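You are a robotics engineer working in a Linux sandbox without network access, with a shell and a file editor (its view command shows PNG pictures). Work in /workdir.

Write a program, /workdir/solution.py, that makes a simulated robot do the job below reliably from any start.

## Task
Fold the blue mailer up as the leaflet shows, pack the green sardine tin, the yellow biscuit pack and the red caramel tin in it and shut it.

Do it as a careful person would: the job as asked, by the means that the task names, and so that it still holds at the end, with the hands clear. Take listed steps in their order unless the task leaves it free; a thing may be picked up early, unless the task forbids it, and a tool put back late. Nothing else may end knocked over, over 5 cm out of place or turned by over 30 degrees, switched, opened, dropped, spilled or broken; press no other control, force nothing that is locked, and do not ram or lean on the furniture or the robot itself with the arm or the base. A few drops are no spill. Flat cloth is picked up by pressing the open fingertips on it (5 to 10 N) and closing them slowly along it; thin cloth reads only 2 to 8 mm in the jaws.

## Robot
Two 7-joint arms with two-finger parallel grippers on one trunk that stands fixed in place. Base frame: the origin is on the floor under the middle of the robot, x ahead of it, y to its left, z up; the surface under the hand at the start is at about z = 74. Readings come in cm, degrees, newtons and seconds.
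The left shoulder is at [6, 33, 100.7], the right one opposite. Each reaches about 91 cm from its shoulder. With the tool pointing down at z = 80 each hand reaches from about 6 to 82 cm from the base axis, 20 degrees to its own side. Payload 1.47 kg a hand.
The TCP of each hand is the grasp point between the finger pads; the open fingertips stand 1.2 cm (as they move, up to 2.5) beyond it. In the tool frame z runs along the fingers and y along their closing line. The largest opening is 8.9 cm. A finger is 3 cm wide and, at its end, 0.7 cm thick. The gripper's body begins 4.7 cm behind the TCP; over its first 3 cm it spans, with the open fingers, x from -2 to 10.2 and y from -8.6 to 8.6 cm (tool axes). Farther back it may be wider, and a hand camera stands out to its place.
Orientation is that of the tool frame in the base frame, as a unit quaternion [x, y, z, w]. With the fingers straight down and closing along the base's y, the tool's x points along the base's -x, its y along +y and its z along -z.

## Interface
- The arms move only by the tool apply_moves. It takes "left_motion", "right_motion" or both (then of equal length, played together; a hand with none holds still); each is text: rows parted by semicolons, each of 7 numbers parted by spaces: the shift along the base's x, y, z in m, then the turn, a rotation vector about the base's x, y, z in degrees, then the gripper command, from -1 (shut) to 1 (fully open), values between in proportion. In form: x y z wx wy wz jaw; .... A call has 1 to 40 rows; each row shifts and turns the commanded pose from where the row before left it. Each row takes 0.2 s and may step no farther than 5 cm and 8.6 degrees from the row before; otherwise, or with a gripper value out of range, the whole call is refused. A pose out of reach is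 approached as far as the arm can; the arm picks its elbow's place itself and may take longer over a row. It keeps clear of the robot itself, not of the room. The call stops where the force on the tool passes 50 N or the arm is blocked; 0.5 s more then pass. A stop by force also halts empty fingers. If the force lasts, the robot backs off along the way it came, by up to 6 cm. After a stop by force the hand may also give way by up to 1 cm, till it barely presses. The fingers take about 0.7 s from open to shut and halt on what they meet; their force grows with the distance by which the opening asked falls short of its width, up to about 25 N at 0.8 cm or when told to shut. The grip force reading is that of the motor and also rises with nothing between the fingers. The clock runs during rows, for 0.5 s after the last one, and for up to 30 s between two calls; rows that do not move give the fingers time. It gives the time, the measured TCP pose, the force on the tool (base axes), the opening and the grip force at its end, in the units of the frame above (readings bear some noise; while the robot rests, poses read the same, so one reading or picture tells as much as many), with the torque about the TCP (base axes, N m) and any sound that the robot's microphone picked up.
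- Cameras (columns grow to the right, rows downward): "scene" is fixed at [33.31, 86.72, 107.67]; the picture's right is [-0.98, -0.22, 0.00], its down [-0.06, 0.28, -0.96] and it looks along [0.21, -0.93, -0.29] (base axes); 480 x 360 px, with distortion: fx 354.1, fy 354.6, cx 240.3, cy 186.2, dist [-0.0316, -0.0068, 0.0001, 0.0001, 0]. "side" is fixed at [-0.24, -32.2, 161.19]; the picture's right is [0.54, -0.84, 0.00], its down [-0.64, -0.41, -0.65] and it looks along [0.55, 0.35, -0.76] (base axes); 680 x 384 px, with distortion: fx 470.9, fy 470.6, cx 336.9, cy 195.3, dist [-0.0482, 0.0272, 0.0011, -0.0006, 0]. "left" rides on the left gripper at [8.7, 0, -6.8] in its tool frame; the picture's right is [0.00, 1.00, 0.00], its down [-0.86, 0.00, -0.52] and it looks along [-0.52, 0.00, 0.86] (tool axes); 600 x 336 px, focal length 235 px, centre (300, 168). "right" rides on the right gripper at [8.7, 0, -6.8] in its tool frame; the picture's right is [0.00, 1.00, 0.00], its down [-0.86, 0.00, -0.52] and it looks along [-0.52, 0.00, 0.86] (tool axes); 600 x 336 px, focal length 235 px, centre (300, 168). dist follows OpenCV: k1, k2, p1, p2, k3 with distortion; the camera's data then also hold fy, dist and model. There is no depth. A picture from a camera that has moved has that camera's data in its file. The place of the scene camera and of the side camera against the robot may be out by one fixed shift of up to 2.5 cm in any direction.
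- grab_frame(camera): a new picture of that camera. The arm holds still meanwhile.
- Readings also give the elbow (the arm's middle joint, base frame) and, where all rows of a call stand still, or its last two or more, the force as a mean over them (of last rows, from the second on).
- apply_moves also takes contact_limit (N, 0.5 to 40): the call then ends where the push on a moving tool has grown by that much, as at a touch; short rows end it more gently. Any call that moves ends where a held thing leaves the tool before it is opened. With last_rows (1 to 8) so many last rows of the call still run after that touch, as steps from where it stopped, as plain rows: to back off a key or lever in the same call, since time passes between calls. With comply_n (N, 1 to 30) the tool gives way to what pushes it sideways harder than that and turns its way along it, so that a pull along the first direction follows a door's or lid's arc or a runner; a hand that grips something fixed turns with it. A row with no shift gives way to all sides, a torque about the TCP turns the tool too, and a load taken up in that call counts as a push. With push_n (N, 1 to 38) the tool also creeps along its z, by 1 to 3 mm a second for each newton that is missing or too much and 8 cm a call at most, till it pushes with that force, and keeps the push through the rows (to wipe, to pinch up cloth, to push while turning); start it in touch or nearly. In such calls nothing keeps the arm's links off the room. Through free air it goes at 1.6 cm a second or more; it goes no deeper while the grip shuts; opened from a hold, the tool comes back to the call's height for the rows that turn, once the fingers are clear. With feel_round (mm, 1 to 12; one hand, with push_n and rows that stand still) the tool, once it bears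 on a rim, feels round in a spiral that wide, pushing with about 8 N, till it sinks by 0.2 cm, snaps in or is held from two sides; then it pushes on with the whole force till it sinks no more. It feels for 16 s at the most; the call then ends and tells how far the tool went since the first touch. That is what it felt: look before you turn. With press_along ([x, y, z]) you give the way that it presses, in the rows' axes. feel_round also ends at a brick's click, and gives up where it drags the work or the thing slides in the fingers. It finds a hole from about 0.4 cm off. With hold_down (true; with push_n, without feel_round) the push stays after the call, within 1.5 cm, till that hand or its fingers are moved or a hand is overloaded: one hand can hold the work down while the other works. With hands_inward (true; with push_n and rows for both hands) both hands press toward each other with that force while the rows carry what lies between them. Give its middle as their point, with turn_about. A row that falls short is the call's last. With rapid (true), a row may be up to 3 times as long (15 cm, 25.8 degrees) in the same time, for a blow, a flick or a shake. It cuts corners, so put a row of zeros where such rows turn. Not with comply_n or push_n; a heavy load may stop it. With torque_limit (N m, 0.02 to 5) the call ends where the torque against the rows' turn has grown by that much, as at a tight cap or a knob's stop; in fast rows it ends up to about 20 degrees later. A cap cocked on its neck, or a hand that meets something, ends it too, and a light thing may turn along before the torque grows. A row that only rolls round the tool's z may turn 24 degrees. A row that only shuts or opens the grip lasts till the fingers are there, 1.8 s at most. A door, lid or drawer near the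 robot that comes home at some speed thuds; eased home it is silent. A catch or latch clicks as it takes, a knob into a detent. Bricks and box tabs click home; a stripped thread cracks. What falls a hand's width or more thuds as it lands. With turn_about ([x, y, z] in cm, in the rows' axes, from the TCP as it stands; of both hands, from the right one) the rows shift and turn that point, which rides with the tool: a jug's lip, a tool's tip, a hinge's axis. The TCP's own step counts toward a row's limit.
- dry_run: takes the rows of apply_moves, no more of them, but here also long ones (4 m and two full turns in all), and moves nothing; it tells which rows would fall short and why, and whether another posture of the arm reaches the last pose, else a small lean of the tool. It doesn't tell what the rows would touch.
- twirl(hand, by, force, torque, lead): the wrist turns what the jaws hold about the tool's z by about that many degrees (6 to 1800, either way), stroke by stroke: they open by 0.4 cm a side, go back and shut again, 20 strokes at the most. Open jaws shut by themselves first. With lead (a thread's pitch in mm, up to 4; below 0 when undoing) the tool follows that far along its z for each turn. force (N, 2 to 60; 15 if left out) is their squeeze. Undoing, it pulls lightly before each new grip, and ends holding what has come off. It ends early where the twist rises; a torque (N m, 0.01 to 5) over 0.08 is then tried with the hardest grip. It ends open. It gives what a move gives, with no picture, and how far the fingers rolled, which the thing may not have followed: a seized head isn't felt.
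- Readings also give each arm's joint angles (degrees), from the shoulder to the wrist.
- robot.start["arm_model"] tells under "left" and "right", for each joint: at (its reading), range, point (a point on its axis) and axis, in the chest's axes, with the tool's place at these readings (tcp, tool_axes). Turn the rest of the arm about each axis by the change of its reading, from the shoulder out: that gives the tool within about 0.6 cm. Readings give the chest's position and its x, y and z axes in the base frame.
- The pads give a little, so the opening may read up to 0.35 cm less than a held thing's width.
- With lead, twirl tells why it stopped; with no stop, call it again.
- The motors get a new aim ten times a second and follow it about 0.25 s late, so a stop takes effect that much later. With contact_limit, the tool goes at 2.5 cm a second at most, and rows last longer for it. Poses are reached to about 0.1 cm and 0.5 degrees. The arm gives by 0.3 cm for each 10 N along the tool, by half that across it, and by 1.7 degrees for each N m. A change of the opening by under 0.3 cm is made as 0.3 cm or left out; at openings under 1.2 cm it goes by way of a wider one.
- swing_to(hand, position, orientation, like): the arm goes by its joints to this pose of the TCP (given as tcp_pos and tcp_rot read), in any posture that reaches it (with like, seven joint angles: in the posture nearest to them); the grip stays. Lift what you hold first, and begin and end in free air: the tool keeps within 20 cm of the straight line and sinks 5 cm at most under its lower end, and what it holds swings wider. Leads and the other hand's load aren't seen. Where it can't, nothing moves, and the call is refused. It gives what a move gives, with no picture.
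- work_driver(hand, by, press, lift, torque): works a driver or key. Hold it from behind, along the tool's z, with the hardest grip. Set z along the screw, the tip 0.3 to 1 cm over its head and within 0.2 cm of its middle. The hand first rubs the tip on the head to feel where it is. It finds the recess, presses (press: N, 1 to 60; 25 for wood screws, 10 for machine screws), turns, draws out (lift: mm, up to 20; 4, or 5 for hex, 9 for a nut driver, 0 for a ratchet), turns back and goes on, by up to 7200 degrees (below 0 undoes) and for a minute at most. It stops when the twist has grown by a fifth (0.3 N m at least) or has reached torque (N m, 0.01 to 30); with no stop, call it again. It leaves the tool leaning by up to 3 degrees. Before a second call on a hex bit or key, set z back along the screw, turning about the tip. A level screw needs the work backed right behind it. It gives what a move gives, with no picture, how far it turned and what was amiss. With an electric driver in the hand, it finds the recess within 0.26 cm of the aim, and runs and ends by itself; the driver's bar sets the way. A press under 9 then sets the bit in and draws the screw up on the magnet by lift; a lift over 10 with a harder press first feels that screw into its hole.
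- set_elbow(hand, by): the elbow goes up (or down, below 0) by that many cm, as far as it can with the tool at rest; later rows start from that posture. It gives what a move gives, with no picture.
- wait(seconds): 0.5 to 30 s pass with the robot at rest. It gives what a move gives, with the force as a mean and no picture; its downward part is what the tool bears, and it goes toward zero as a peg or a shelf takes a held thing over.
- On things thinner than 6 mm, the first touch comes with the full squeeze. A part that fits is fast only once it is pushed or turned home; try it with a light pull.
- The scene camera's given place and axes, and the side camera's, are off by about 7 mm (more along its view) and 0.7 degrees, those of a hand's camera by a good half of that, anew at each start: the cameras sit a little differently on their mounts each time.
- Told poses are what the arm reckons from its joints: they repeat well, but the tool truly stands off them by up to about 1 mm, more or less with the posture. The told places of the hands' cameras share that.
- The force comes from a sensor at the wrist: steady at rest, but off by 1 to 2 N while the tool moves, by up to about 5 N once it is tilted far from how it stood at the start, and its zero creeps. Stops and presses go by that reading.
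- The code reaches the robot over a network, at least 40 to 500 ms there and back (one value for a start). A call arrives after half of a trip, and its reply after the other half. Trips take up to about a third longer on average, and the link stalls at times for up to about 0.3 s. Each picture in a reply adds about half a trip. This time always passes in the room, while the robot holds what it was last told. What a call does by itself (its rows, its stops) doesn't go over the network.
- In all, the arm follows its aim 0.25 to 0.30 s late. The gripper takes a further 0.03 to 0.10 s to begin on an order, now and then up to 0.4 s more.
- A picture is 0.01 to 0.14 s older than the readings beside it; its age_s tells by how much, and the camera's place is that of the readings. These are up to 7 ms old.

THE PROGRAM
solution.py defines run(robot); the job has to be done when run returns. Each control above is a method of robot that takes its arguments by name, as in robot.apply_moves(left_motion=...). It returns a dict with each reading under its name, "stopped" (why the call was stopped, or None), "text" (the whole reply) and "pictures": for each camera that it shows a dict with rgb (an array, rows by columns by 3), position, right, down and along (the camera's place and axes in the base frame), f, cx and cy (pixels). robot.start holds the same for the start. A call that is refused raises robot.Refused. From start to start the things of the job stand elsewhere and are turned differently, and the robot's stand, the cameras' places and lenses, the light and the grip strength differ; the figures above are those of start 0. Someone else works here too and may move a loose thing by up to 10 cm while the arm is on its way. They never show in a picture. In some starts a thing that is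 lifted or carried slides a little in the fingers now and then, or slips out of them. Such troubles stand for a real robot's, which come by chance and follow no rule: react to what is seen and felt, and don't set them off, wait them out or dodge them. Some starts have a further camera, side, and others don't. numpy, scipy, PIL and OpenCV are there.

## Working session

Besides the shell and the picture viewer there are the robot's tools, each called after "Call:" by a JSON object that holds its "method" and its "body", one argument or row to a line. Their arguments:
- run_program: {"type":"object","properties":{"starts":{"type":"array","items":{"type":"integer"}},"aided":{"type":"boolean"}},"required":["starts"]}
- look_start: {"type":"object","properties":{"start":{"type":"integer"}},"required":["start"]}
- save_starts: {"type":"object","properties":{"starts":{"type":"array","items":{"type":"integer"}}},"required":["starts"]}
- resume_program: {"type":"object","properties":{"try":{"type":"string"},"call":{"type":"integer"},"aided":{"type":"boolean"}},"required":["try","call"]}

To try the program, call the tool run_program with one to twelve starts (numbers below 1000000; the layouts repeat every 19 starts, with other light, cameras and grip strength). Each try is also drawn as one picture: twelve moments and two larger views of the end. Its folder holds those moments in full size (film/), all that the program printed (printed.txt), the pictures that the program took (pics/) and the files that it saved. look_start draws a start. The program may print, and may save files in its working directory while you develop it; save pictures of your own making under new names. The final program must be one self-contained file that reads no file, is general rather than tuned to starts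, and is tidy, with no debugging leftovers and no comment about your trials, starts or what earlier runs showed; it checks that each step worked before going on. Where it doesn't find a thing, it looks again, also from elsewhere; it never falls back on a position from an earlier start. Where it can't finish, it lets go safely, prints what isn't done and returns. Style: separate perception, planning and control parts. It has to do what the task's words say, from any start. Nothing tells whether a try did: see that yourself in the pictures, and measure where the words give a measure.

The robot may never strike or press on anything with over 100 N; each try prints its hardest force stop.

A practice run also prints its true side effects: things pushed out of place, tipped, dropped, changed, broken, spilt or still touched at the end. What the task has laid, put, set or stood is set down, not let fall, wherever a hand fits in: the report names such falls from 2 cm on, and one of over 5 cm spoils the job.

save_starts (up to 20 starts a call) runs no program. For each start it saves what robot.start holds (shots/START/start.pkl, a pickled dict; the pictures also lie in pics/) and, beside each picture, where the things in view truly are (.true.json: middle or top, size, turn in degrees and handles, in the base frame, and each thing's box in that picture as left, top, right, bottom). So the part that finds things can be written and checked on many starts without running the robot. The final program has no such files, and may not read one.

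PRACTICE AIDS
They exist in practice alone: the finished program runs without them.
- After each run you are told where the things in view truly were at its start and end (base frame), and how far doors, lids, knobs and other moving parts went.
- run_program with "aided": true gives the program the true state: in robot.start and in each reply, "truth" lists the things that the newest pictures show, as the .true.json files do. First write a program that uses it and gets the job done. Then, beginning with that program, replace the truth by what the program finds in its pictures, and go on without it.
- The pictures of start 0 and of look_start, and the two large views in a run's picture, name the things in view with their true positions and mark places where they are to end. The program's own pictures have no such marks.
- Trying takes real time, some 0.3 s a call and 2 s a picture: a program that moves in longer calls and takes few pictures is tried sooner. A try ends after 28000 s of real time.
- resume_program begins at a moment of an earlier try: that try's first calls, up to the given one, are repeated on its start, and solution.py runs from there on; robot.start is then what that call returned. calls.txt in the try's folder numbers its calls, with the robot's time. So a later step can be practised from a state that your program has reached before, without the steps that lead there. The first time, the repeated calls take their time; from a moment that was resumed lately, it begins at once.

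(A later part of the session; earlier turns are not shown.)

```bash
cd /workdir; cat src/2_poses.py; cat src/3_planning.py
```

```text
# ======================================================================================================================
# Planning: hand poses. They are given for the right hand in the mailer's frame; the left hand takes their mirror image.
# ======================================================================================================================

Pose = namedtuple('Pose', 'position rotation width')
OPEN = 8.87
FINGER = 0.65
X, Y = vec(1, 0, 0), vec(0, 1, 0)
GATE = vec(26, -10, 22)
LID_CREASE = vec(0, 6.65, 7.65)


class Frame:
    """The mailer's frame as one hand uses it."""

    def __init__(self, state, side):
        self.origin = place_of(state)
        self.axes = rot_z(state['yaw']) * (SIDES[side], 1, 1)
        self.flip = (1, SIDES[side], 1)

    def to_base(self, pose):
        return Pose(self.origin + self.axes @ pose.position, self.axes @ pose.rotation * self.flip, pose.width)

    def to_local(self, pose):
        return Pose((pose.position - self.origin) @ self.axes, self.axes.T @ pose.rotation * self.flip, pose.width)


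def tip_length(width):
    """How far the fingertips stand beyond the TCP at this opening."""
    return np.sqrt(5.5 ** 2 - (width / 2 - 0.9) ** 2) - 2.99


def tips_of(pose):
    return pose.position + pose.rotation[:, 2] * tip_length(pose.width)


def downward(camera, lean=0, towards=0):
    """The fingers down, the camera at this azimuth, the hand leaning towards another."""
    return rot(lean * heading(towards + 90)) @ rot_z(camera - 180) @ np.diag([-1.0, 1.0, -1.0])


def fingers_at(point, rotation, width=0.0, pad=None, inset=(0, 0)):
    """The pose with the middle between the fingertips at a point.

    With `pad`, a direction, the tip of the finger on that side is there instead, or the spot `inset` across and up it.
    """
    offset = vec(0, 0, tip_length(width) - inset[1])
    if pad is not None:
        offset[1] = np.sign(rotation[:, 1] @ pad) * (width / 2 + inset[0])
    return Pose(vec(*point) - rotation @ offset, rotation, width)


def shifted(pose, by, width=None):
    return Pose(pose.position + by, pose.rotation, pose.width if width is None else width)


def at_gate(pose):
    """The same attitude at the spot beside the mailer where a hand is free to turn."""
    return fingers_at(GATE, pose.rotation, pose.width)


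def lookouts():
    return [fingers_at(point, downward(camera), OPEN) for point, camera in (
        ((22, -8, 26), 285), ((22, -8, 26), 255), ((26, -4, 26), 0), ((16, -10, 30), 255), ((30, -8, 20), 340))]


def floor_press(stage):
    """Shut fingers over the floor, leaning away from the other hand's work."""
    return {'drag': fingers_at((0, 2, 1.5), downward(0)),
            'front': fingers_at((0, 0, 1.5), downward(90, 35)),
            'back': fingers_at((3, 0, 1.5), downward(180, 25)),
            'side': fingers_at((22.5, 0, 1.5), downward(0), OPEN)}[stage]


# A flat panel is pried up by a pad that presses on its free edge and follows the arc round its crease.
Pry = namedtuple('Pry', 'edge normal away radius angles push camera width lean')
PRY_FRONT = Pry(vec(6.5, -14.15, 0), 270, 270, 7.5, (0, 4, 8, 12, 16, 20, 25, 30, 35), 11, 0, OPEN, 3)
PRY_BACK = Pry(vec(12, 25.85, 0), 71.6, 90, 19.2, (0, 3, 7, 12, 18, 25, 33, 42), 6, 161.6, OPEN, 3)
PRY_SIDE = Pry(vec(26.35, 0, 0), 0, 0, 7.7, (0, 6, 13, 20, 28, 37, 47, 58), 8, 270, 7.0, 4)


def pry_turn(pry, angle):
    return rot(angle * heading(pry.away - 90))


def pry_pose(pry, angle, depth, height):
    """The pad `depth` into the edge of the panel at this angle."""
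    arm, normal = pry.radius * heading(pry.away), heading(pry.normal)
    point = pry.edge - arm + pry_turn(pry, angle) @ (arm - depth * normal) + height * UP
    return fingers_at(point, downward(pry.camera, pry.lean, pry.normal), pry.width, pad=normal)


def pry_outline(pry):
    return [pry_pose(pry, 0, -0.7, 12), pry_pose(pry, 0, -0.7, 0), pry_pose(pry, pry.angles[-1], 0, 0)]


def on_front(angle, height, behind=0.0):
    return vec(6.5, -6.65 - height * cos(angle) - behind * sin(angle), 0.15 + height * sin(angle) - behind * cos(angle))


def front_sweep():
    """One finger goes under the pried front wall and sweeps it up."""
    R = downward(0, 20, 270)
    under = [fingers_at((6.5, -15.3, 3), R, 5, pad=-Y), fingers_at((6.5, -15.2, 0.45), R, 5, pad=-Y)]
    return under + [fingers_at(on_front(a, 7.15, 0.15), R, 5 - (a - 8) / 25, pad=-Y, inset=(0, 0.6 + (a - 8) / 32))
                    for a in range(8, 71, 5)]


def front_pinch(angle, width=0.0):
    return fingers_at(on_front(angle, 4.8), downward(0, 90 - angle, 270), width)


def front_hold():
    """Open jaws come down over the standing front wall and shut on it."""
    R = downward(0)
    return [fingers_at((6, y, z), R, width) for y, z, width in (
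        (-7.4, 14, 5), (-7.4, 4.6, 5), (-6.65, 4.6, 2.5), (-6.65, 4.6, 0))]


def lid_shovel(angle, x=12.6):
    """From the side, the lower finger under the lid's wing while back wall and lid stand at this angle."""
    along, normal = vec(0, cos(angle), sin(angle)), vec(0, -sin(angle), cos(angle))
    dip, skew = np.interp(angle, (0, 60), (36, 0)), np.interp(angle, (0, 80), (0, 28))
    z = -(cos(dip) * (cos(skew) * X + sin(skew) * along) + sin(dip) * normal)
    y = unit(normal - (normal @ z) * z)
    point = vec(x, 6.65, 0.15) + 16.5 * along + np.interp(angle, (0, 30), (0.8, -0.15)) * normal
    return fingers_at(point, np.c_[np.cross(y, z), y, z], np.interp(angle, (20, 70), (OPEN, 1.6)), pad=-normal)


EAR_ATTITUDE = downward(270, 55)


def ear_push(end, angle, radius, height=1.7, gap=0.0):
    """Shut fingers behind the front (end -1) or back (+1) ear at this angle."""
    along, behind = vec(cos(angle), -end * sin(angle), 0), vec(sin(angle), end * cos(angle), 0)
    stand_off = 0.15 + gap + 0.37 * abs(behind[0]) + 1.6 * abs(behind[1])
    return fingers_at(vec(10.5, 7.15 if end > 0 else -6.65, height) + radius * along + stand_off * behind, EAR_ATTITUDE)


def ear_fold(end, top):
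    """The way to the ear, the arc that folds it to `top` and the way out."""
    behind = ear_push(end, 0, 4.3, gap=2)
    entry = [shifted(behind, 12 * UP), behind] if end < 0 else [
        fingers_at((19.5, 0, 2.5), EAR_ATTITUDE), ear_push(end, 0, 9, 2.5, 2), behind]
    arc = [ear_push(end, a, np.interp(a, (80, 135), (4.3, 4.9))) for a in np.linspace(0, top, 13)]
    return entry, arc, [arc[-3], arc[-5], fingers_at((15, 2 * end, 2), EAR_ATTITUDE)]


def in_section(angle):
    """A direction in the upright plane through both side walls."""
    return vec(cos(angle), 0, sin(angle))


def side_raise():
    """One finger goes under the pried side, lifts it up and lets it back part way."""
    def under(outer, inner, radius, lean):
        point = (vec(10.82, 0, 0.15) + 8.2 * in_section(outer) + radius * in_section(outer + inner)
                 + 0.15 * in_section(outer + inner - 90))
        return fingers_at(point, downward(270, lean), 5, pad=X)
    entry = [under(0, 30, 10, 20), under(0, 7, 8.6, 40)]
    lift = [under(0, 8, 6.5, 40), under(0, 18, 5.3, 40), under(0, 35, 4.5, 40)]
    lift += [under(angle, 40, 4.3, max(0, 40 - angle)) for angle in range(10, 81, 10)]
    return entry, lift, [under(60, 30, 5, 0), fingers_at((18, 0, 18), downward(270), 5)]


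def wall_push(outer, inner, radius, lean, width):
    """The leading fingertip on the inner wall; `inner` is that wall's angle against the outer one."""
    behind = in_section(outer + inner - 90)
    point = (vec(10.82, 0, 0.15) + 7.51 * in_section(outer) + 0.69 * in_section(outer + inner / 2)
             + radius * in_section(outer + inner) + 0.15 * behind)
    by_its_back = in_section(180 - lean) @ behind < 0
    return fingers_at(point, downward(270, lean), width, pad=-X, inset=(FINGER * by_its_back, 0))


def side_roll():
    """The way behind the raised side, the roll over the ears, and the jaws' way down over the double wall."""
    entry = [fingers_at((25, 0, 17), downward(270, 20)), fingers_at((25, 0, 7), downward(270, 45))]
    roll = [wall_push(a, min(45, a - 10), 5, 45 - (a - 30) / 4, np.interp(a, (45, 90), (0, OPEN)))
            for a in range(30, 91, 10)]
    roll += [wall_push(91, a, 5.6, np.interp(a, (45, 90), (30, 20)), OPEN) for a in (60, 75, 90)]
    for a in range(100, 171, 10):
        radius, lean = np.interp(a, (90, 150), (5.6, 4.4)), np.interp(a, (90, 140), (20, 0))
        width = (1 + radius * sin(a) + np.interp(a, (90, 125), (1.8, 0))) / cos(lean)
        roll.append(wall_push(90, a, radius, lean, min(OPEN, width)))
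    return entry, roll, [fingers_at((10.45, 0, z), downward(270), 1.5) for z in (3.2, 1.1)]


def ear_press(angle, above=0.0):
    """A fingertip on the top edge of the back ear while the back wall stands at this angle."""
    point = (10.9, 3.07 - 3.2 * sin(angle) + 7.15 * cos(angle), 0.15 + 7 * sin(angle) + 3.2 * cos(angle) + above)
    return fingers_at(point, downward(0), 6.5)


def wall_hold():
    """Open jaws come down over the finished side wall and shut on it."""
    return [fingers_at((10.47, -2.5, z), downward(270), width) for z, width in ((14, 4), (4.2, 4), (4.2, 0))]


def wing_push(angle, radius, gap=0.0, above=0.0):
    """Shut fingers, nearly upright, behind the wing of the standing lid."""
    along, behind = vec(cos(angle), -sin(angle), 0), vec(sin(angle), cos(angle), 0)
    R = rot_x(np.interp(angle, (20, 130), (0, 32))) @ downward(270, 12)
    stand_off = 0.15 + gap + 1.6 * abs(behind @ R[:, 0]) + FINGER * abs(behind @ R[:, 1])
    return fingers_at(vec(9.7, 6.85, 13.4 + above) + radius * along + stand_off * behind, R)


def wing_fold(top):
    entry = [fingers_at((21, 0, 23), downward(270, 12)), wing_push(0, 6.5, 2.5, 9), wing_push(0, 5.2, 2.5)]
    arc = [wing_push(a, np.interp(a, (0, 60, 150), (5.2, 4.6, 5.0))) for a in np.linspace(0, top, 19)]
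    return entry, arc, arc[-2:9:-2] + [wing_push(85, 4.5, 2), wing_push(70, 4.5, 8, 6)]


def along_lid(angle):
    return vec(0, -sin(angle), cos(angle))


def off_lid(angle):
    return vec(0, cos(angle), sin(angle))


def tuck_fork(angle, roll, width, x=6.0):
    """From the side, the jaws as a fork round the tuck flap of the standing lid."""
    across = -along_lid(roll)
    point = LID_CREASE + vec(x, 0.15, 12.95) + 4 * along_lid(angle)
    return fingers_at(point, np.c_[across, np.cross(-X, across), -X], width)


def tuck_fold(top):
    arc = [tuck_fork(a, a + 17, 1.3) for a in np.linspace(13, top, 14)]
    entry = [tuck_fork(0, 30, 4.5, 22), tuck_fork(0, 30, 4.5)]
    return entry, arc, arc[-2:6:-1] + [tuck_fork(58, 62, 4), tuck_fork(58, 62, 4), tuck_fork(58, 62, 4, 22)]


def straddle(lid, tuck, lean, slack):
    """From above, one fingertip on the tuck flap and the other on the lid."""
    edge = LID_CREASE + 12.95 * along_lid(lid)
    front = edge + 3.8 * along_lid(lid + tuck) + 0.15 * off_lid(lid + tuck)
    rearward = rot_x(lean) @ Y
    to_lid = (0.15 - (front - LID_CREASE) @ off_lid(lid)) / (rearward @ off_lid(lid))
    width = min(OPEN, max(to_lid, (edge - front) @ rearward + 0.3) + slack)
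    return fingers_at(front, rot_x(lean) @ downward(0), width, pad=-rearward)


def lid_press(angle, lean=0, width=OPEN):
    point = LID_CREASE + 7.2 * along_lid(angle) + 0.15 * off_lid(angle)
    return fingers_at(point, rot_x(lean) @ downward(0), width, pad=Y)


def lid_shut():
    """The way over the lid, the swing that steers the tuck flap in behind the front wall, and the press home."""
    swing = [straddle(*stage) for stage in (
        (0, 25, 0, 4), (0, 55, 0, 2.8), (2, 70, 0, 2), (5, 85, 0, 1.6), (10, 98, 0, 1), (20, 108, 0, 0.3),
        (30, 113, 0, 0), (40, 116, 3, 0), (50, 116, 8, 0), (56, 116, 11, 0), (62, 115, 14, 0), (68, 108, 17, 0))]
    entry = [fingers_at((18, -3, 28), downward(0), 7), fingers_at((0, 4, 28), downward(0), 7), swing[0]]
    return entry, swing[1:], [lid_press(69, 8, 7.5)] + [lid_press(angle) for angle in (70, 76, 82, 87, 90, 92)]


# ======================================================================================================================
# Planning: the arms' reach, and where the mailer should stand
# ======================================================================================================================

def between(start, end, part):
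    """The pose part of the way along the straight move from one pose to another."""
    turn = rot(part * rot_vector(end.rotation @ start.rotation.T))
    return Pose(start.position + part * (end.position - start.position), turn @ start.rotation, end.width)


def steps_between(start, end, length, turn):
    """In how many steps of at most this length and turn the move is made."""
    return int(np.ceil(max(1, np.linalg.norm(end.position - start.position) / length - 1e-6,
                           np.linalg.norm(rot_vector(end.rotation @ start.rotation.T)) / turn - 1e-6)))


def filled_in(poses, length=8, turn=25):
    path = poses[:1]
    for start, end in zip(poses, poses[1:]):
        count = steps_between(start, end, length, turn)
        path += [between(start, end, k / count) for k in range(1, count)] + [end]
    return path


class ArmModel:
    """The kinematics of one arm, from the joint axes that the robot tells. Joint angles are in radians."""

    def __init__(self, start, side):
        model, chest = start['arm_model'][side], vec(*start['chest position'])
        self.zero, self.limits = np.radians(model['at']), np.radians(model['range'])
        self.points, self.tcp = vec(*model['point']) + chest, vec(*model['tcp']) + chest
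        self.axes = np.array([unit(axis) for axis in model['axis']])
        self.tool = Rotation.from_matrix(vec(*model['tool_axes']).T).as_matrix()
        self.crosses = np.array([np.cross(np.eye(3), axis) for axis in self.axes])
        self.shoulder = self.points[0]

    def forward(self, joints):
        """The TCP's position and rotation, and each joint's point and axis."""
        by = (joints - self.zero)[:, None, None]
        turns = np.eye(3) + np.sin(by) * self.crosses + (1 - np.cos(by)) * self.crosses @ self.crosses
        R, shift, points, axes = np.eye(3), np.zeros(3), np.empty((7, 3)), np.empty((7, 3))
        for i in range(7):
            points[i], axes[i] = R @ self.points[i] + shift, R @ self.axes[i]
            R = R @ turns[i]
            shift = points[i] - R @ self.points[i]
        return R @ self.tcp + shift, R @ self.tool, points, axes

    def solve(self, joints, pose):
        """Joint angles near the given ones that reach the pose, and by how much they miss it."""
        for _ in range(12):
            position, rotation, points, axes = self.forward(joints)
            miss = np.r_[pose.position - position, 20 * np.radians(rot_vector(pose.rotation @ rotation.T))]
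            if np.linalg.norm(miss) < 0.1:
                break
            J = np.c_[np.cross(axes, position - points), 20 * axes].T
            joints = joints + J.T @ np.linalg.solve(J @ J.T + 2 * np.eye(6), miss)
        return joints, np.linalg.norm(miss)

    def margin(self, joints, poses):
        """The least room, in degrees, that the joints keep to their ends along a path; negative if out of reach."""
        least = 180.0
        for pose in filled_in(poses):
            joints, miss = self.solve(joints, pose)
            room = np.degrees(np.minimum(joints - self.limits[:, 0], self.limits[:, 1] - joints))
            least = min(least, room.min(), (room[3] - 30) / 1.5, 180 if miss < 0.3 else -miss)
            if least < -15:
                break
        return least

    def posture(self, poses):
        """The joint angles to begin a path in, the elbow as upright as the path allows, and their margin."""
        first, best = poses[0], None
        bearing = azimuth_of(first.position - 25 * first.rotation[:, 2] - self.shoulder)
        for swivel in (0, 25, -25):
            joints = np.radians([bearing, 10, 0, 100, 0, 70, 0])
            position, rotation = self.forward(joints)[:2]
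            axis = np.cross(rotation[:, 2], first.rotation[:, 2]) + 1e-9
            tilt = unit(axis) * np.degrees(np.arctan2(np.linalg.norm(axis), rotation[:, 2] @ first.rotation[:, 2]))
            for part in (0.33, 0.67, 1, 1):
                joints[2] = np.radians(swivel)
                pose = Pose(position + part * (first.position - position), rot(part * tilt) @ rotation, 0)
                joints = self.solve(joints, pose)[0]
            _, rotation, _, axes = self.forward(joints)
            roll = rot_vector(first.rotation @ rotation.T) @ axes[6]
            joints[6] = np.radians(wrap(np.degrees(joints[6]) + roll))
            joints = self.solve(joints, first)[0]
            margin = self.margin(joints, poses) - abs(swivel) / 8
            if best is None or margin > best[1]:
                best = joints, margin
            if margin > 12:
                break
        return best


def parking(side, mailer):
    """The base pose in which an idle hand waits, well to its side of the mailer and looking at it."""
    y = np.clip(mailer['y'] - SIDES[side] * 42, -45, 62)
    return fingers_at((38, y, mailer['z'] + 26), downward(-90 * SIDES[side]), OPEN)


def survey_poses(model, mailer):
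    """Base poses that show the flat blank from three sides and heights, which reveals how the camera is mounted."""
    way = (place_of(mailer) + 5 * heading(mailer['yaw'] + 90) - model.shoulder) * (1, 1, 0)
    spot = (model.shoulder + unit(way) * np.clip(np.linalg.norm(way), 40, 57)) * (1, 1, 0) + mailer['z'] * UP
    poses = []
    for turn, height in ((-90, 25), (-150, 14), (90, 21)):
        camera = azimuth_of(way) + turn
        poses.append(fingers_at(spot + (0.6 * height - 3.3) * heading(camera) + height * UP, downward(camera), OPEN))
    return poses
```

```bash
cd /workdir; cat src/4_control.py src/5_job.py; cat B; cat L; cat dev/harness.py; cat dev/truth.py; cat dev/env.py; cat /tmp/st.py
```

```text
# ======================================================================================================================
# Control
# ======================================================================================================================

class Trouble(Exception):
    """A step did not go as it should."""


class Rig:
    """The robot, its latest readings, and what is known of the mailer."""

    def __init__(self, robot):
        self.robot, self.readings = robot, robot.start
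        self.mailer = dict(FLAT, x=0.0, y=0.0, z=TABLE_HEIGHT, yaw=0.0)
        self.hands = {side: Hand(self, side) for side in SIDES}

    def call(self, control, **arguments):
        self.readings = getattr(self.robot, control)(**arguments)
        return self.readings

    def wait(self, seconds):
        self.call('wait', seconds=seconds)

    def view(self, camera):
        picture = self.robot.grab_frame(camera=camera)['pictures'][camera]
        return View(picture, self.hands[camera].mount) if camera in self.hands else View(picture)


class Hand:
    """One arm with its gripper. Poses and forces are in its frame of the mailer unless they are called base."""

    def __init__(self, rig, side):
        self.rig, self.side = rig, side
        self.model = ArmModel(rig.robot.start, side)
        self.mount = np.zeros(6)
        self.base_aim = self.base_pose

    def reading(self, name):
        return self.rig.readings[f'{self.side}_{name}']

    @property
    def frame(self):
        return Frame(self.rig.mailer, self.side)

    @property
    def base_pose(self):
        rotation = Rotation.from_quat(self.reading('tcp_rot')).as_matrix()
        return Pose(vec(*self.reading('tcp_pos')), rotation, self.reading('grip_width'))

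    @property
    def pose(self):
        return self.frame.to_local(self.base_pose)

    @property
    def aim(self):
        return self.frame.to_local(self.base_aim)

    @property
    def force(self):
        return vec(*self.reading('force')) @ self.frame.axes

    @property
    def joints(self):
        return np.radians(self.reading('joint angles'))

    def resync(self):
        self.base_aim = self.base_pose._replace(width=self.base_aim.width)

    def rows(self, base_poses, step, hold):
        """For each row of a move through these poses, the pose that it ends in."""
        rows, start = [], self.base_aim
        for end in base_poses:
            count = steps_between(start, end, step, 8)
            rows += [between(start, end, k / count) for k in range(1, count)] + [end]
            start = end
        return rows + [start] * hold

    def play(self, rows, options):
        """Sends rows to the robot. Gives why it stopped, if it did, and how many rows it played."""
        lines = []
        for start, end in zip([self.base_aim] + rows, rows):
            turn = rot_vector(end.rotation @ start.rotation.T)
            jaw = np.clip(2 * end.width / OPEN - 1, -1, 1)
            lines.append(' '.join(f'{value:.6f}' for value in (*(end.position - start.position) / 100, *turn, jaw)))
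        reply = self.rig.call('apply_moves', **{f'{self.side}_motion': ';'.join(lines)}, **options)
        stop_row = re.search(r'in row (\d+)', reply['stopped'] or '')
        played = int(stop_row[1]) if stop_row else len(rows)
        self.base_aim = rows[played - 1]
        shortfall = max(map(float, re.findall(r'short by (\d+\.?\d*)', reply['text'])), default=0)
        if reply['stopped'] or shortfall:
            self.resync()
        if shortfall > 1:
            raise Trouble(f'the {self.side} arm cannot reach')
        return reply['stopped'], played

    def move(self, *poses, step=3.0, hold=0, **options):
        """Moves through the poses in straight lines. Tells whether a contact limit ended the move."""
        rows = self.rows([self.frame.to_base(pose) for pose in poses], step, hold)
        while rows:
            stopped, played = self.play(rows[:40], options)
            if not stopped:
                rows = rows[played:]
            elif 'left the tool' in stopped:
                rows = self.rows(rows[played:] or rows[-1:], 1.1 * step, 0)
            elif 'as much as was asked' in stopped:
                return True
            else:
                raise Trouble(f'the {self.side} arm was stopped: {stopped}')
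        return False

    def shift(self, by, width=None, **options):
        return self.move(shifted(self.aim, by, width), **options)

    def grip(self, width):
        self.shift(np.zeros(3), width, hold=2)

    def touch(self, depth, force=3.0):
        """Goes down slowly till it meets something. Tells whether it did."""
        return self.shift(-depth * UP, step=0.3, contact_limit=force)

    def bear(self, force, slide=np.zeros(3), step=0.2):
        """Pushes down with this force, and keeps the push till the hand is moved again."""
        self.shift(slide, step=step, hold=3, push_n=force, hold_down=True, press_along=[0, 0, -1])
        sag = vec(*self.reading('force')) * (0.06, 0.06, 0.03)
        self.base_aim = self.base_aim._replace(position=self.base_pose.position - sag)

    def swing(self, *base_poses):
        """Goes by the joints to the first pose, in a posture that suits the others too. The grip stays."""
        first, joints = base_poses[0], self.model.posture(list(base_poses))[0]
        try:
            reply = self.rig.call('swing_to', hand=self.side, position=first.position.tolist(), like=np.degrees(joints).tolist(),
                                  orientation=Rotation.from_matrix(first.rotation).as_quat().tolist())
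        except self.rig.robot.Refused as refusal:
            raise Trouble(f'the {self.side} arm cannot swing: {refusal}') from None
        self.base_aim = first._replace(width=self.base_aim.width)
        if reply['stopped']:
            self.resync()
            raise Trouble(f'the {self.side} arm was stopped: {reply["stopped"]}')

    def begin(self, *poses):
        """Turns at the gate for a path, and goes to its first pose."""
        self.swing(*(self.frame.to_base(pose) for pose in (at_gate(poses[0]), *poses)))
        self.move(poses[0], step=4)

    def leave(self, *poses):
        """Goes through these poses, up clear of the walls and back to the gate."""
        last = poses[-1] if poses else self.aim
        clear = shifted(last, max(0, 13 - tips_of(last)[2]) * UP)
        self.move(*poses, clear, at_gate(clear))


class Job:
    def __init__(self, robot):
        self.rig = Rig(robot)
        self.left, self.right = self.rig.hands['left'], self.rig.hands['right']

    def park(self, hand):
        hand.swing(parking(hand.side, self.rig.mailer))

    def survey(self):
        rig = self.rig
        views = [View(picture) for picture in rig.robot.start['pictures'].values()]
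        rig.mailer = find_mailer(views, rig.mailer)
        self.park(self.right)
        for hand in (self.left, self.right):
            views = []
            for pose in survey_poses(hand.model, rig.mailer):
                hand.swing(pose)
                views.append(rig.view(hand.side))
            fit = refine(MAILER, rig.mailer, views, dict(x=2, y=2, yaw=5), calibrate=True)
            rig.mailer, hand.mount = fit.state, fit.mount
            self.park(hand)
            rig.view(hand.side)

    def steps(self):
        return [self.survey]


def run(robot):
    for step in Job(robot).steps():
        step()
#!/bin/bash
# B [until] [run step] : development build
cd /workdir
R=None; [ -n "$2" ] && R="('$(ls -d /workdir/runs/$2_*)', '$3')"
{ cat src/*.py dev/truth.py dev/harness.py; [ -f dev/extra.py ] && cat dev/extra.py; echo "UNTIL = '$1'"; echo "RESUME = $R"; } > solution.py
python3 -c "import ast;ast.parse(open('/workdir/solution.py').read())"
[ -n "$2" ] && { ls -d runs/$2_*; grep "==== $3" runs/$2_*/log.txt; }
true
#!/bin/bash
# L run [from-step] [width]
f=$(ls -d /workdir/runs/${1:-*}* | tail -1)/log.txt
if [ -n "$2" ]; then sed -n "/==== $2/,\$p" $f; else cat $f; fi | sed 's/  */ /g' | cut -c1-${3:-200}

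# ---- development harness ----
import pickle, time, traceback, sys
LOG = open('log.txt', 'w')
D = dict(n=0, seen={}, T={}, t0=time.time(), last={})
def log(*a): print(*a, file=LOG); LOG.flush()
def fm(v, n=1): return '(' + ','.join(('%.*f' % (n, x)).replace('0.', '.') if abs(x) < 1 else '%.*f' % (n, x) for x in v) + ')'
def note(r):
    D['seen'] = {t['name']: t for t in r.get('truth', [])}; D['T'].update(D['seen'])
def changes():
    st = true_state(D['seen']); out = []
    for k, v in SHORT.items():
        if k in st and abs(st[k] - D['last'].get(k, 0)) > 1.6: out.append('%s=%.0f' % (v, st[k])); D['last'][k] = st[k]
    m = D['seen'].get('blue mailer')
    if m:
        b = vec(*m['centre'], m['yaw'] / 4, m['tilt'] / 4)
        if abs(b - D.get('box', 0)).max() > .26: D['box'] = b; out.append('box%s y%.0f t%.0f' % (fm(m['centre']), m['yaw'], m['tilt']))
    for g in GOODS:
        t = D['seen'].get(g.name)
        if t and 'rig' in D:
            b = vec(*t['centre'], t['tilt'] / 8)
            if abs(b - D.get(g.name, b * 0)).max() > .3:
                if g.name in D:
                    f = Frame(D['rig'].mailer, 'right'); out.append('%s%s y%.0f t%.0f' % (g.name.split()[1][:3], fm((b[:3] - f.origin) @ f.axes), (t['yaw'] - D['rig'].mailer['yaw']) % 180, t['tilt']))
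                D[g.name] = b
    return ' '.join(out)
def caller():
    f = sys._getframe(2)
    while f and not isinstance(f.f_locals.get('self'), Job): f = f.f_back
    return '%s:%d' % (f.f_code.co_name, f.f_lineno) if f else ''
_call = Rig.call
def call(self, control, **a):
    D['rig'] = self
    try: r = _call(self, control, **a)
    except self.robot.Refused as e: log('  REFUSED', control, str(e)[:200]); raise
    D['n'] += 1; note(r)
    side = a.get('hand') or next((s for s in SIDES if s + '_motion' in a), None)
    t = ''
    for s, h in self.hands.items():
        if s == side:
            t = ' %s:%s f%s' % (s[0], fm(tips_of(h.pose)), fm(h.force, 0)) + (' q%s' % np.round(h.reading('joint angles')).astype(int).tolist() if control == 'swing_to' else ' w%.2f' % h.pose.width if h.pose.width < 8.8 else '') + t
        elif np.linalg.norm(h.force) > 3.5: t += ' %s:f%s' % (s[0], fm(h.force, 0))
    extra = [l.replace('the force on the tool changed by as much as was asked', 'TOUCH').split('; the commanded')[0].replace('out of reach, approached as far as the arm can', 'REACH') for l in r['text'].split('\n') if l and not any(l.startswith(k) for k in ('clock', 'left_', 'right_', 'chest', 'left joints', 'right joints', 'truth', 'stops so far'))]
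    log('#%d %s%s | %s %s' % (D['n'], caller(), t.replace(', ', ','), changes(), '!! ' + ' / '.join(extra) if extra else ''))
    return r
Rig.call = call
def view(self, camera):
    r = self.robot.grab_frame(camera=camera); D['n'] += 1; note(r)
    c = r['pictures'][camera]; mount = self.hands[camera].mount if camera in self.hands else np.zeros(6)
    cv2.imwrite('p%03d_%s.png' % (D['n'], camera), c['rgb'][..., ::-1])
    pickle.dump(dict({k: v for k, v in c.items() if k != 'rgb'}, truth=dict(D['T']), fresh=list(D['seen']), mount=mount, mailer=dict(self.mailer), by=caller(), hands={s: tuple(h.base_pose) for s, h in self.hands.items()}), open('p%03d_%s.pkl' % (D['n'], camera), 'wb'))
    ch = changes()
    if ch: log('#%d pic | %s' % (D['n'], ch))
    return View(c, mount)
Rig.view = view
class Resumed:
    def __init__(s, robot, start): s.__dict__.update(robot=robot, start={**start, **robot.start})
    def __getattr__(s, k): return getattr(s.robot, k)
def checkpoint(job, name):
    rig = job.rig
    data = {k: v for k, v in vars(job).items() if not isinstance(v, (Rig, Hand))}
    pickle.dump(dict(job=plain(data), mailer=rig.mailer, hands={s: (h.mount, tuple(h.base_aim)) for s, h in rig.hands.items()}, start={k: rig.robot.start[k] for k in ('arm_model', 'chest position')}, n=D['n']), open('ck_%s.pkl' % name, 'wb'))
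    log('==== %s at #%d t=%.0f real=%.0f' % (name, D['n'], rig.readings['clock'], time.time() - D['t0']))
def plain(data): return {k: ('T', type(v).__name__, tuple(v)) if hasattr(v, '_fields') else v for k, v in data.items()}
def run(robot):
    note(robot.start)
    ck = pickle.load(open(RESUME[0] + '/ck_%s.pkl' % RESUME[1], 'rb')) if RESUME else None
    job = Job(Resumed(robot, ck['start']) if ck else robot)
    if ck:
        vars(job).update({k: globals()[v[1]](*v[2]) if isinstance(v, tuple) and v[:1] == ('T',) else v for k, v in ck['job'].items()}); job.rig.mailer = ck['mailer']; D['n'] = ck['n']
        for s, h in job.rig.hands.items(): h.mount, h.base_aim = ck['hands'][s][0], Pose(*ck['hands'][s][1])
    steps = job.steps(); names = [s.__name__ for s in steps]
    try:
        for step in steps[names.index(RESUME[1]) if ck else 0:]:
            checkpoint(job, step.__name__)
            if step.__name__ == UNTIL: break
            step()
        else: checkpoint(job, 'end')
    except Trouble as e:
        log('TROUBLE', e)
        for c in ('scene', 'left', 'right'): job.rig.view(c)
    except Exception: log(traceback.format_exc()[-1500:])
NAMES = {'front wall': 'front', 'back wall': 'back', 'lid': 'lid', 'tuck flap': 'tuck'}
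for _s in SIDES:
    NAMES.update({f'{_s} {k}': f'{_s} {k}' for k in ('front ear', 'back ear', 'outer wall', 'wall top', 'inner wall')})
    NAMES[f'{_s} lid wing'] = f'{_s} wing'
SHORT = {'front': 'F', 'back': 'B', 'lid': 'L', 'tuck': 'T'}
for _s in SIDES:
    SHORT.update({f'{_s} {k}': _s[0] + v for k, v in (('front ear', 'fe'), ('back ear', 'be'), ('outer wall', 'o'), ('wall top', 't'), ('inner wall', 'i'), ('wing', 'w'))})
def true_state(seen):
    st = {v: seen['blue mailer ' + k]['now'] for k, v in NAMES.items() if 'blue mailer ' + k in seen}
    P, Q = [], []
    for n, q in (('back wall', (0, 6.65)), ('front wall', (0, -6.65)), ('right outer wall', (10.82, 0)), ('left outer wall', (-10.82, 0))):
        if 'blue mailer ' + n in seen: P.append(seen['blue mailer ' + n]['pivot'][:2]); Q.append(q)
    m = seen.get('blue mailer')
    if m: P.append(m['centre'][:2]); Q.append((0, 0))
    if not P: return st
    p = np.array(P) @ [1, 1j]; q = np.array(Q) @ [1, 1j]
    e = ((p - p.mean()) * np.conj(q - q.mean())).sum()
    for n, sg in (('back wall', 1), ('front wall', -1), ('right outer wall', 1j), ('left outer wall', -1j)):
        if 'blue mailer ' + n in seen: e += 30 * sg * (np.array(seen['blue mailer ' + n]['axis'][:2]) @ [1, 1j])
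    if m: e += 30 * np.exp(1j * np.radians(m['yaw']))
    e /= abs(e); o = p.mean() - e * q.mean()
    st.update(x=o.real, y=o.imag, z=74.0, yaw=np.degrees(np.angle(e)))
    return st
def overlay(shape, state, view, scale=2, img=None):
    if img is None: img = cv2.resize(np.uint8(255 * (view.rgb / 255) ** .7)[..., ::-1], None, fx=scale, fy=scale, interpolation=cv2.INTER_CUBIC)
    m = cv2.resize(silhouette(shape, state, view) * 255, None, fx=scale, fy=scale)
    cv2.drawContours(img, cv2.findContours(np.uint8(m > 127), cv2.RETR_LIST, cv2.CHAIN_APPROX_NONE)[0], -1, (255, 255, 255), 1)
    c = Contour(shape, state, view, 4)
    if len(c.chosen):
        for p, r in zip(c.found, c.misses(*shape.frames(state))):
            cv2.circle(img, tuple(np.int32((p + .5) * scale)), 2, (0, 255, 0) if abs(r) < 1.5 else (0, 0, 255), -1)
    return img
import sys, glob, time
sys.path.insert(0,'/workdir/dev')
for _f in sorted(glob.glob('/workdir/src/*.py'))+['/workdir/dev/truth.py','/workdir/dev/data.py']:
    exec(compile(open(_f).read(),_f,'exec'))
np.set_printoptions(precision=2,suppress=True,linewidth=200)
exec(open('/workdir/dev/env.py').read())
d,T=shot(0); M={s:ArmModel(d,s) for s in SIDES}
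def gated(p): p=list(p); return [at_gate(p[0])]+p
def thin(*parts,n=3): return [q for p in parts for q in p[:-1:n]+p[-1:]]
hov=lambda p:[shifted(p,12*UP),p]
P={'fanchor':hov(floor_press('front')),'fwork':pry_outline(PRY_FRONT)+thin(front_sweep(),n=6)+[front_pinch(70),front_pinch(90)],
 'over':[front_pinch(90),front_pinch(145)],
 'banchor':gated(hov(floor_press('back'))),'bside':gated(hov(floor_press('side'))),'bpry':gated(pry_outline(PRY_BACK)),'shovel':gated([lid_shovel(0,22)]+[lid_shovel(a) for a in range(0,147,29)]+[lid_shovel(80,24)]),
 'hold':gated(front_hold()[:2]),'ears':gated(thin(*ear_fold(-1,142),*ear_fold(1,142),n=6)),'raise':gated(pry_outline(PRY_SIDE)+thin(*side_raise(),n=4)),
 'epress':gated([ear_press(72,6),ear_press(90)]),'roll':gated(thin(*side_roll(),n=4)),'wall':gated(wall_hold()[:2]),'wing':gated(thin(*wing_fold(180),n=6)),'tuck':gated(thin(*tuck_fold(116),n=6)),'shut':gated(thin(*lid_shut(),n=4)),
 'pack':[fingers_at(p,downward(c),5) for p,c in (((26,-4,11),270),((0,-2,11),270),((-2,0,1),270),((0,1,1),258))],'look':lookouts()[:1]}
def mg(side,k,x,y,yaw):
    f=Frame(dict(x=x,y=y,z=74,yaw=yaw),side); return M[side].posture([f.to_base(p) for p in P[k]])[1]
if __name__=='__main__':
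  for name,parts in (('back',[('left','bpry'),('left','shovel'),('right','banchor'),('right','bside')]),('R',[('right','ears'),('right','raise'),('left','hold')]),('L',[('right','hold'),('left','ears'),('left','raise'),('left','epress')]),('roll',[('right','roll'),('left','epress'),('right','wall'),('left','roll'),('left','wing')]),('pack',[('right','pack')]),('tuck',[('left','hold'),('right','tuck'),('right','wing')]),('shut',[('left','shut')])):
    t0=time.time(); print(name,parts,' columns: yaw -120 -110 -100 -90 -80 | y=42,36,30,24,18,12,6')
    for x in (50,45,40,35):
        print(x,' | '.join(' '.join('%3.0f%d'%(lambda m:(np.clip(min(m),-9,40),np.argmin(m)))([mg(s,k,x,y,yaw) for s,k in parts]) for y in (42,36,30,24,18,12,6)) for yaw in (-120,-110,-100,-90,-80)))
    print(round(time.time()-t0))
```

```bash
cd /workdir; cat src/1_perception.py; cat dev/data.py
```

```text
# ======================================================================================================================
# Perception
# ======================================================================================================================

# For each colour: the contrast that shows it, as (more, less) of the channels; the ratio of their difference to their
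# sum at which a pixel is undecided; and how far from that ratio it is sure.
COLOURS = {'blue': (lambda r, g, b: (b, r), 0.06, 0.2),
           'red': (lambda r, g, b: (r, g), 0.36, 0.1),
           'green': (lambda r, g, b: (g, np.maximum(r, b)), 0.04, 0.08),
           'yellow': (lambda r, g, b: (np.minimum(g, r), b), 0.40, 0.08)}

Fit = namedtuple('Fit', 'state mount support share')


class View:
    """A picture with its camera. `mount` corrects the told camera by a shift and a turn in its own axes."""

    def __init__(self, picture, mount=np.zeros(6)):
        self.rgb = cv2.GaussianBlur(np.float32(picture['rgb']), (0, 0), 0.7)
        self.size = vec(*self.rgb.shape[1::-1])
        self.focal, self.centre = picture['f'], vec(picture['cx'], picture['cy']) - 0.5
        self.told_position = vec(*picture['position'])
        self.told_axes = vec(picture['right'], picture['down'], picture['along'])
        self.maps = {}
        self.set_mount(mount)

    def set_mount(self, mount):
        self.mount = mount
        self.position = self.told_position + mount[:3] @ self.told_axes
        self.axes = rot(mount[3:]) @ self.told_axes

    def in_camera(self, points):
        return (points - self.position) @ self.axes.T

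    def pixels_of(self, seen):
        return self.centre + self.focal * seen[..., :2] / np.maximum(seen[..., 2:], 1e-3)

    def project(self, points):
        return self.pixels_of(self.in_camera(points))

    def on_plane(self, pixels, height):
        """Where the rays through these pixels meet a level plane."""
        rays = np.c_[(pixels - self.centre) / self.focal, np.ones(len(pixels))] @ self.axes
        return self.position + rays * (height - self.position[2]) / np.minimum(rays[:, 2:], -1e-3)

    def shows(self, pixels, border=0):
        return ((pixels >= border) & (pixels <= self.size - 1 - border)).all(-1)

    def colour(self, name):
        """Two maps of a colour: a vote from -1 (not it) to 1 (it), and its contrast, which mixes linearly."""
        if name not in self.maps:
            channels, undecided, sure = COLOURS[name]
            more, less = channels(*cv2.split(self.rgb))
            contrast = more - less - undecided * (more + less + 12)
            if name != 'blue':
                contrast = cv2.morphologyEx(contrast, cv2.MORPH_CLOSE, np.ones((5, 5), np.uint8))
            self.maps[name] = np.clip(contrast / (more + less + 12) / sure, -1, 1), contrast
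        return self.maps[name]


def sample(image, pixels):
    return cv2.remap(image, np.float32(pixels), None, cv2.INTER_LINEAR)


def clip_near(polygon, near=2.0):
    """The part of a polygon (camera axes) that lies in front of the camera."""
    if polygon[:, 2].min() >= near:
        return polygon
    kept = []
    for a, b in zip(polygon, np.roll(polygon, -1, 0)):
        if a[2] >= near:
            kept.append(a)
        if (a[2] >= near) != (b[2] >= near):
            kept.append(a + (b - a) * (near - a[2]) / (b[2] - a[2]))
    return np.array(kept)


def silhouette(shape, state, view):
    """The pixels that the shape covers in its own colour."""
    mask = np.zeros(view.rgb.shape[:2], np.uint8)
    for R, origin, outline in zip(*shape.frames(state), shape.outlines):
        lift = R[:, 2] * shape.half * np.sign((view.position - origin) @ R[:, 2])
        face = origin + outline @ R[:, :2].T
        seen = clip_near(view.in_camera(np.r_[face + lift, face - lift] if shape.solid else face + lift))
        if len(seen) > 2:
            cv2.fillConvexPoly(mask, cv2.convexHull(np.int32(16 * view.pixels_of(seen))), 1, shift=4)
    return mask


def agreement(shape, state, views):
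    """The sum of the colour's votes over all pixels that the shape covers."""
    total = 0.0
    for view in views:
        mask = silhouette(shape, state, view)
        total += cv2.mean(view.colour(shape.colour)[0], mask)[0] * cv2.countNonZero(mask)
    return total


def climb(shape, state, views, steps=(4, 2, 1, 0.5)):
    """Shifts and turns the shape for as long as it covers its colour better."""
    best = agreement(shape, state, views)
    for step in steps:
        before = None
        while best != before:
            before = best
            for (key, scale), sign in product((('x', 1), ('y', 1), ('yaw', 2.5)), (1, -1)):
                moved = {**state, key: state[key] + sign * scale * step}
                score = agreement(shape, moved, views)
                if score > best:
                    state, best = moved, score
    return best, state


def scan_crease(state, views, crease, angles):
    """The crease's angle that explains the pictures best; where they leave it open, the one nearest the expected."""
    def merit(angle):
        return agreement(MAILER, {**state, crease: angle}, views) - 2 * abs(angle - state[crease])
    return {**state, crease: float(max(angles, key=merit))}


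def first_hits(shape, state, eye, targets, skip):
    """How far each ray from the eye gets before it meets a panel, in parts of the way to its target."""
    rays, nearest = targets - eye, np.full(len(targets), np.inf)
    for index, (R, origin, (outward, limits)) in enumerate(zip(*shape.frames(state), shape.bounds)):
        start, way = (eye - origin) @ R, rays @ R
        part = -start[2] / (way[:, 2] + 1e-12)
        inside = ((start[:2] + part[:, None] * way[:, :2]) @ outward.T <= limits).all(1)
        nearest = np.where(inside & (part > 0) & (skip != index), np.minimum(nearest, part), nearest)
    return nearest


class Contour:
    """The points of a shape's outline that a view should show against another colour, and where it does."""

    def __init__(self, shape, state, view, reach):
        self.shape, self.view = shape, view
        rotations, origins = (part[shape.owners] for part in shape.frames(state))
        middle = shape.rim(state)
        sight = view.position - middle
        normal = rotations[:, :, 2]
        outward = np.einsum('nij,nj->ni', rotations[:, :, :2], shape.normals)
        facing = np.sign((sight * normal).sum(1))
        far_face = shape.solid & ((sight * outward).sum(1) > 0)
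        self.lift = np.where(far_face, -facing, facing) * shape.half
        edge = middle + normal * self.lift[:, None]
        pixels = view.project(edge)
        tangent = view.project(edge + 0.1 * np.cross(normal, outward)) - pixels
        across = tangent[:, ::-1] * (1, -1) / (np.linalg.norm(tangent, axis=1, keepdims=True) + 1e-9)
        spread = ((view.project(edge + 0.1 * outward) - pixels) * across).sum(1)
        across *= np.sign(spread)[:, None]
        usable = view.shows(pixels, 4) & (view.in_camera(edge)[:, 2] > 3) & (abs(spread) > 0.1)
        if not shape.solid:
            beyond = sample(silhouette(shape, state, view), (pixels + 2.5 * across)[None])[0]
            usable &= (beyond == 0) & (first_hits(shape, state, view.position, middle - 0.2 * outward, shape.owners) > 0.98)
        self.chosen = np.flatnonzero(usable)
        self.expected = len(self.chosen)
        self.across, self.found = across[usable], pixels[usable]
        if self.expected:
            self.search(reach)

    def search(self, reach):
        """Moves each point along its normal to the nearest place where the colour ends, or drops it."""
        offsets = np.arange(-reach - 3, reach + 3.5, 0.5)
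        lines = self.found[:, None] + offsets[:, None] * self.across[:, None]
        votes, contrast = (sample(image, lines) for image in self.view.colour(self.shape.colour))
        votes[~self.view.shows(lines)] = np.nan
        step = np.nan_to_num(np.minimum(votes[:, :-12], votes[:, 2:-10]) - votes[:, 10:-2], nan=-2)
        best = np.argmax(np.minimum(step, 1.5) - 0.02 * abs(offsets[6:-6]), 1)
        rows = np.arange(len(best))
        window = contrast[rows[:, None], best[:, None] + np.arange(13)]
        slopes = np.maximum(window[:, :-1] - window[:, 1:], 0) ** 2 + 1e-6
        offset = offsets[best] + slopes @ (np.arange(12) + 0.5) / 2 / slopes.sum(1)
        clear = (step[rows, best] > 1.25) & (votes[rows, best + 2] > 0.4)
        self.chosen, self.across = self.chosen[clear], self.across[clear]
        self.found = self.found[clear] + offset[clear, None] * self.across

    def misses(self, rotations, origins):
        """How many pixels the outline is off at each point."""
        owners = self.shape.owners[self.chosen]
        local = np.c_[self.shape.points[self.chosen], self.lift[self.chosen]]
        edge = origins[owners] + np.einsum('nij,nj->ni', rotations[owners], local)
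        return ((self.view.project(edge) - self.found) * self.across).sum(1)


def refine(shape, state, views, spreads, calibrate=False):
    """Fits the outline to the colour's edges. `spreads` tells which values are free, and how uncertain.

    With `calibrate` the views' common camera mount is fitted as well.
    """
    keys = list(spreads)
    prior, spread = vec(*(state[key] for key in keys)), vec(*spreads.values())
    if calibrate:
        prior, spread = np.r_[prior, np.zeros(6)], np.r_[spread, [0.4] * 3, [0.4] * 3]

    def unpack(values):
        for view in views if calibrate else ():
            view.set_mount(values[-6:])
        return {**state, **dict(zip(keys, values.tolist()))}

    def misses(values):
        frames = shape.frames(unpack(values))
        return np.concatenate([contour.misses(*frames) for contour in contours])

    values = prior
    for reach, scale in ((12, 5), (8, 3), (5, 1.5), (3, 0.8), (3, 0.8)):
        contours = [Contour(shape, unpack(values), view, reach) for view in views]
        off = misses(values)
        slopes = np.array([(misses(values + nudge) - off) / 0.01 for nudge in 0.01 * np.eye(len(values))]).T
        change = np.zeros(len(values))
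        for _ in range(4):
            weights = 0.5 / (scale ** 2 + (off + slopes @ change) ** 2)
            change = np.linalg.solve((slopes.T * weights) @ slopes + np.diag(spread ** -2),
                                     (prior - values) / spread ** 2 - (slopes.T * weights) @ off)
        values = values + change
    support = int((abs(misses(values)) < 1.5).sum())
    return Fit(unpack(values), views[0].mount, support, support / max(1, sum(c.expected for c in contours)))


def table_map(view, image, xs, ys, height):
    """An image of the view resampled onto the table's plane, rows along x; nan where the view doesn't reach."""
    seen = view.in_camera(np.stack(np.broadcast_arrays(xs[:, None], ys[None], height), -1))
    pixels = view.pixels_of(seen)
    return np.where(view.shows(pixels) & (seen[..., 2] > 1), sample(image, pixels), np.nan)


def find_mailer(views, state):
    """Searches the whole table for the mailer, folded as in `state`. Gives its rough state, or None."""
    xs, ys = np.arange(12.0, 90), np.arange(-70.0, 80)
    votes = np.nansum([table_map(view, view.colour('blue')[0], xs, ys, state['z']) for view in views], 0)
    count, _, stats, centres = cv2.connectedComponentsWithStats(np.uint8(votes > 0.5))
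    if count < 2 or stats[1:, cv2.CC_STAT_AREA].max() < 100:
        return None
    column, row = centres[1 + stats[1:, cv2.CC_STAT_AREA].argmax()]
    seeds = [{**state, 'x': xs[0] + row, 'y': ys[0] + column, 'yaw': yaw} for yaw in range(-180, 180, 30)]
    best = max((climb(MAILER, seed, views, (4, 2)) for seed in seeds), key=lambda result: result[0])
    return climb(MAILER, best[1], views, (1, 0.5))[1]


def find_good(good, view, height):
    """Searches a view for a good whose foot is at about this height. Gives its fit, or None."""
    shape = good.shape
    size = np.sort(np.ptp(shape.outlines[0], axis=0))
    blobs = cv2.findContours(np.uint8(view.colour(shape.colour)[0] > 0), cv2.RETR_EXTERNAL, cv2.CHAIN_APPROX_SIMPLE)[0]
    fits = []
    for blob in sorted(blobs, key=cv2.contourArea, reverse=True)[:4]:
        corners = view.on_plane(blob[:, 0], height + shape.rise)[:, :2]
        (x, y), sides, angle = cv2.minAreaRect(np.float32(corners))
        if not (0.4 * size < np.sort(sides)).all() or not (np.sort(sides) < 1.3 * size + 3).all():
            continue
        state = dict(x=x, y=y, z=height, yaw=angle if sides[0] > sides[1] else angle + 90)
        state = climb(shape, state, [view], (1, 0.5, 0.25))[1]
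        fits.append(refine(shape, state, [view], dict(x=2, y=2, z=0.5, yaw=10)))
    return max((fit for fit in fits if fit.share > 0.4 and fit.support > 8), key=lambda fit: fit.support, default=None)


def find_table_edge(views, state):
    """The x of the table's front edge: the line across the pictures from which on they show bright wood."""
    xs, ys = np.arange(12, state['x'] - 3, 0.25), state['y'] + np.arange(-45.0, 46)
    steps = []
    for view in views:
        blue = view.colour('blue')
        near_blue = cv2.dilate(np.uint8(blue[0] > 0), np.ones((5, 5), np.uint8)) > 0
        wood = np.where(near_blue, np.nan, np.log(np.maximum(view.rgb[..., 0] - view.rgb[..., 2], 0) + 10))
        strip = table_map(view, np.float32(wood), xs, ys, state['z'])
        steps.append(strip[6:] - strip[:-6])
    steps = np.concatenate(steps, 1)
    merit = np.nansum(np.clip(steps, -0.6, 0.6), 1) / (np.isfinite(steps).sum(1) + 20)
    return xs[3 + merit.argmax()] if merit.max() > 0.15 else None


import pickle, json, glob, cv2, numpy as np
def shot(s):
    d=pickle.load(open(f'/workdir/shots/{s}/start.pkl','rb')); T={}
    for c in d['pictures']:
        T.update({t['name']:t for t in json.load(open(f'/workdir/shots/{s}/pics/000_{c}.true.json'))['things']})
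    return d,T
def runpic(f):
    c=pickle.load(open(f[:-4]+'.pkl','rb')); c['rgb']=cv2.imread(f[:-4]+'.png')[...,::-1]
    return c,c.get('truth')
def runviews(run,pat='p*'):
    out=[]
    for f in sorted(glob.glob(run+'/'+pat+'.png')):
        c,T=runpic(f); v=View(c,c.get('mount',np.zeros(6))); v.info=c; v.name=f.split('/')[-1][:-4]; out.append(v)
    return out
def err(st,tr,keys=()):
    d=(place_of(st)-place_of(tr))@rot_z(tr['yaw'])
    return np.r_[d[:2],wrap(st['yaw']-tr['yaw']),[st[k]-tr[k] for k in keys]]
```

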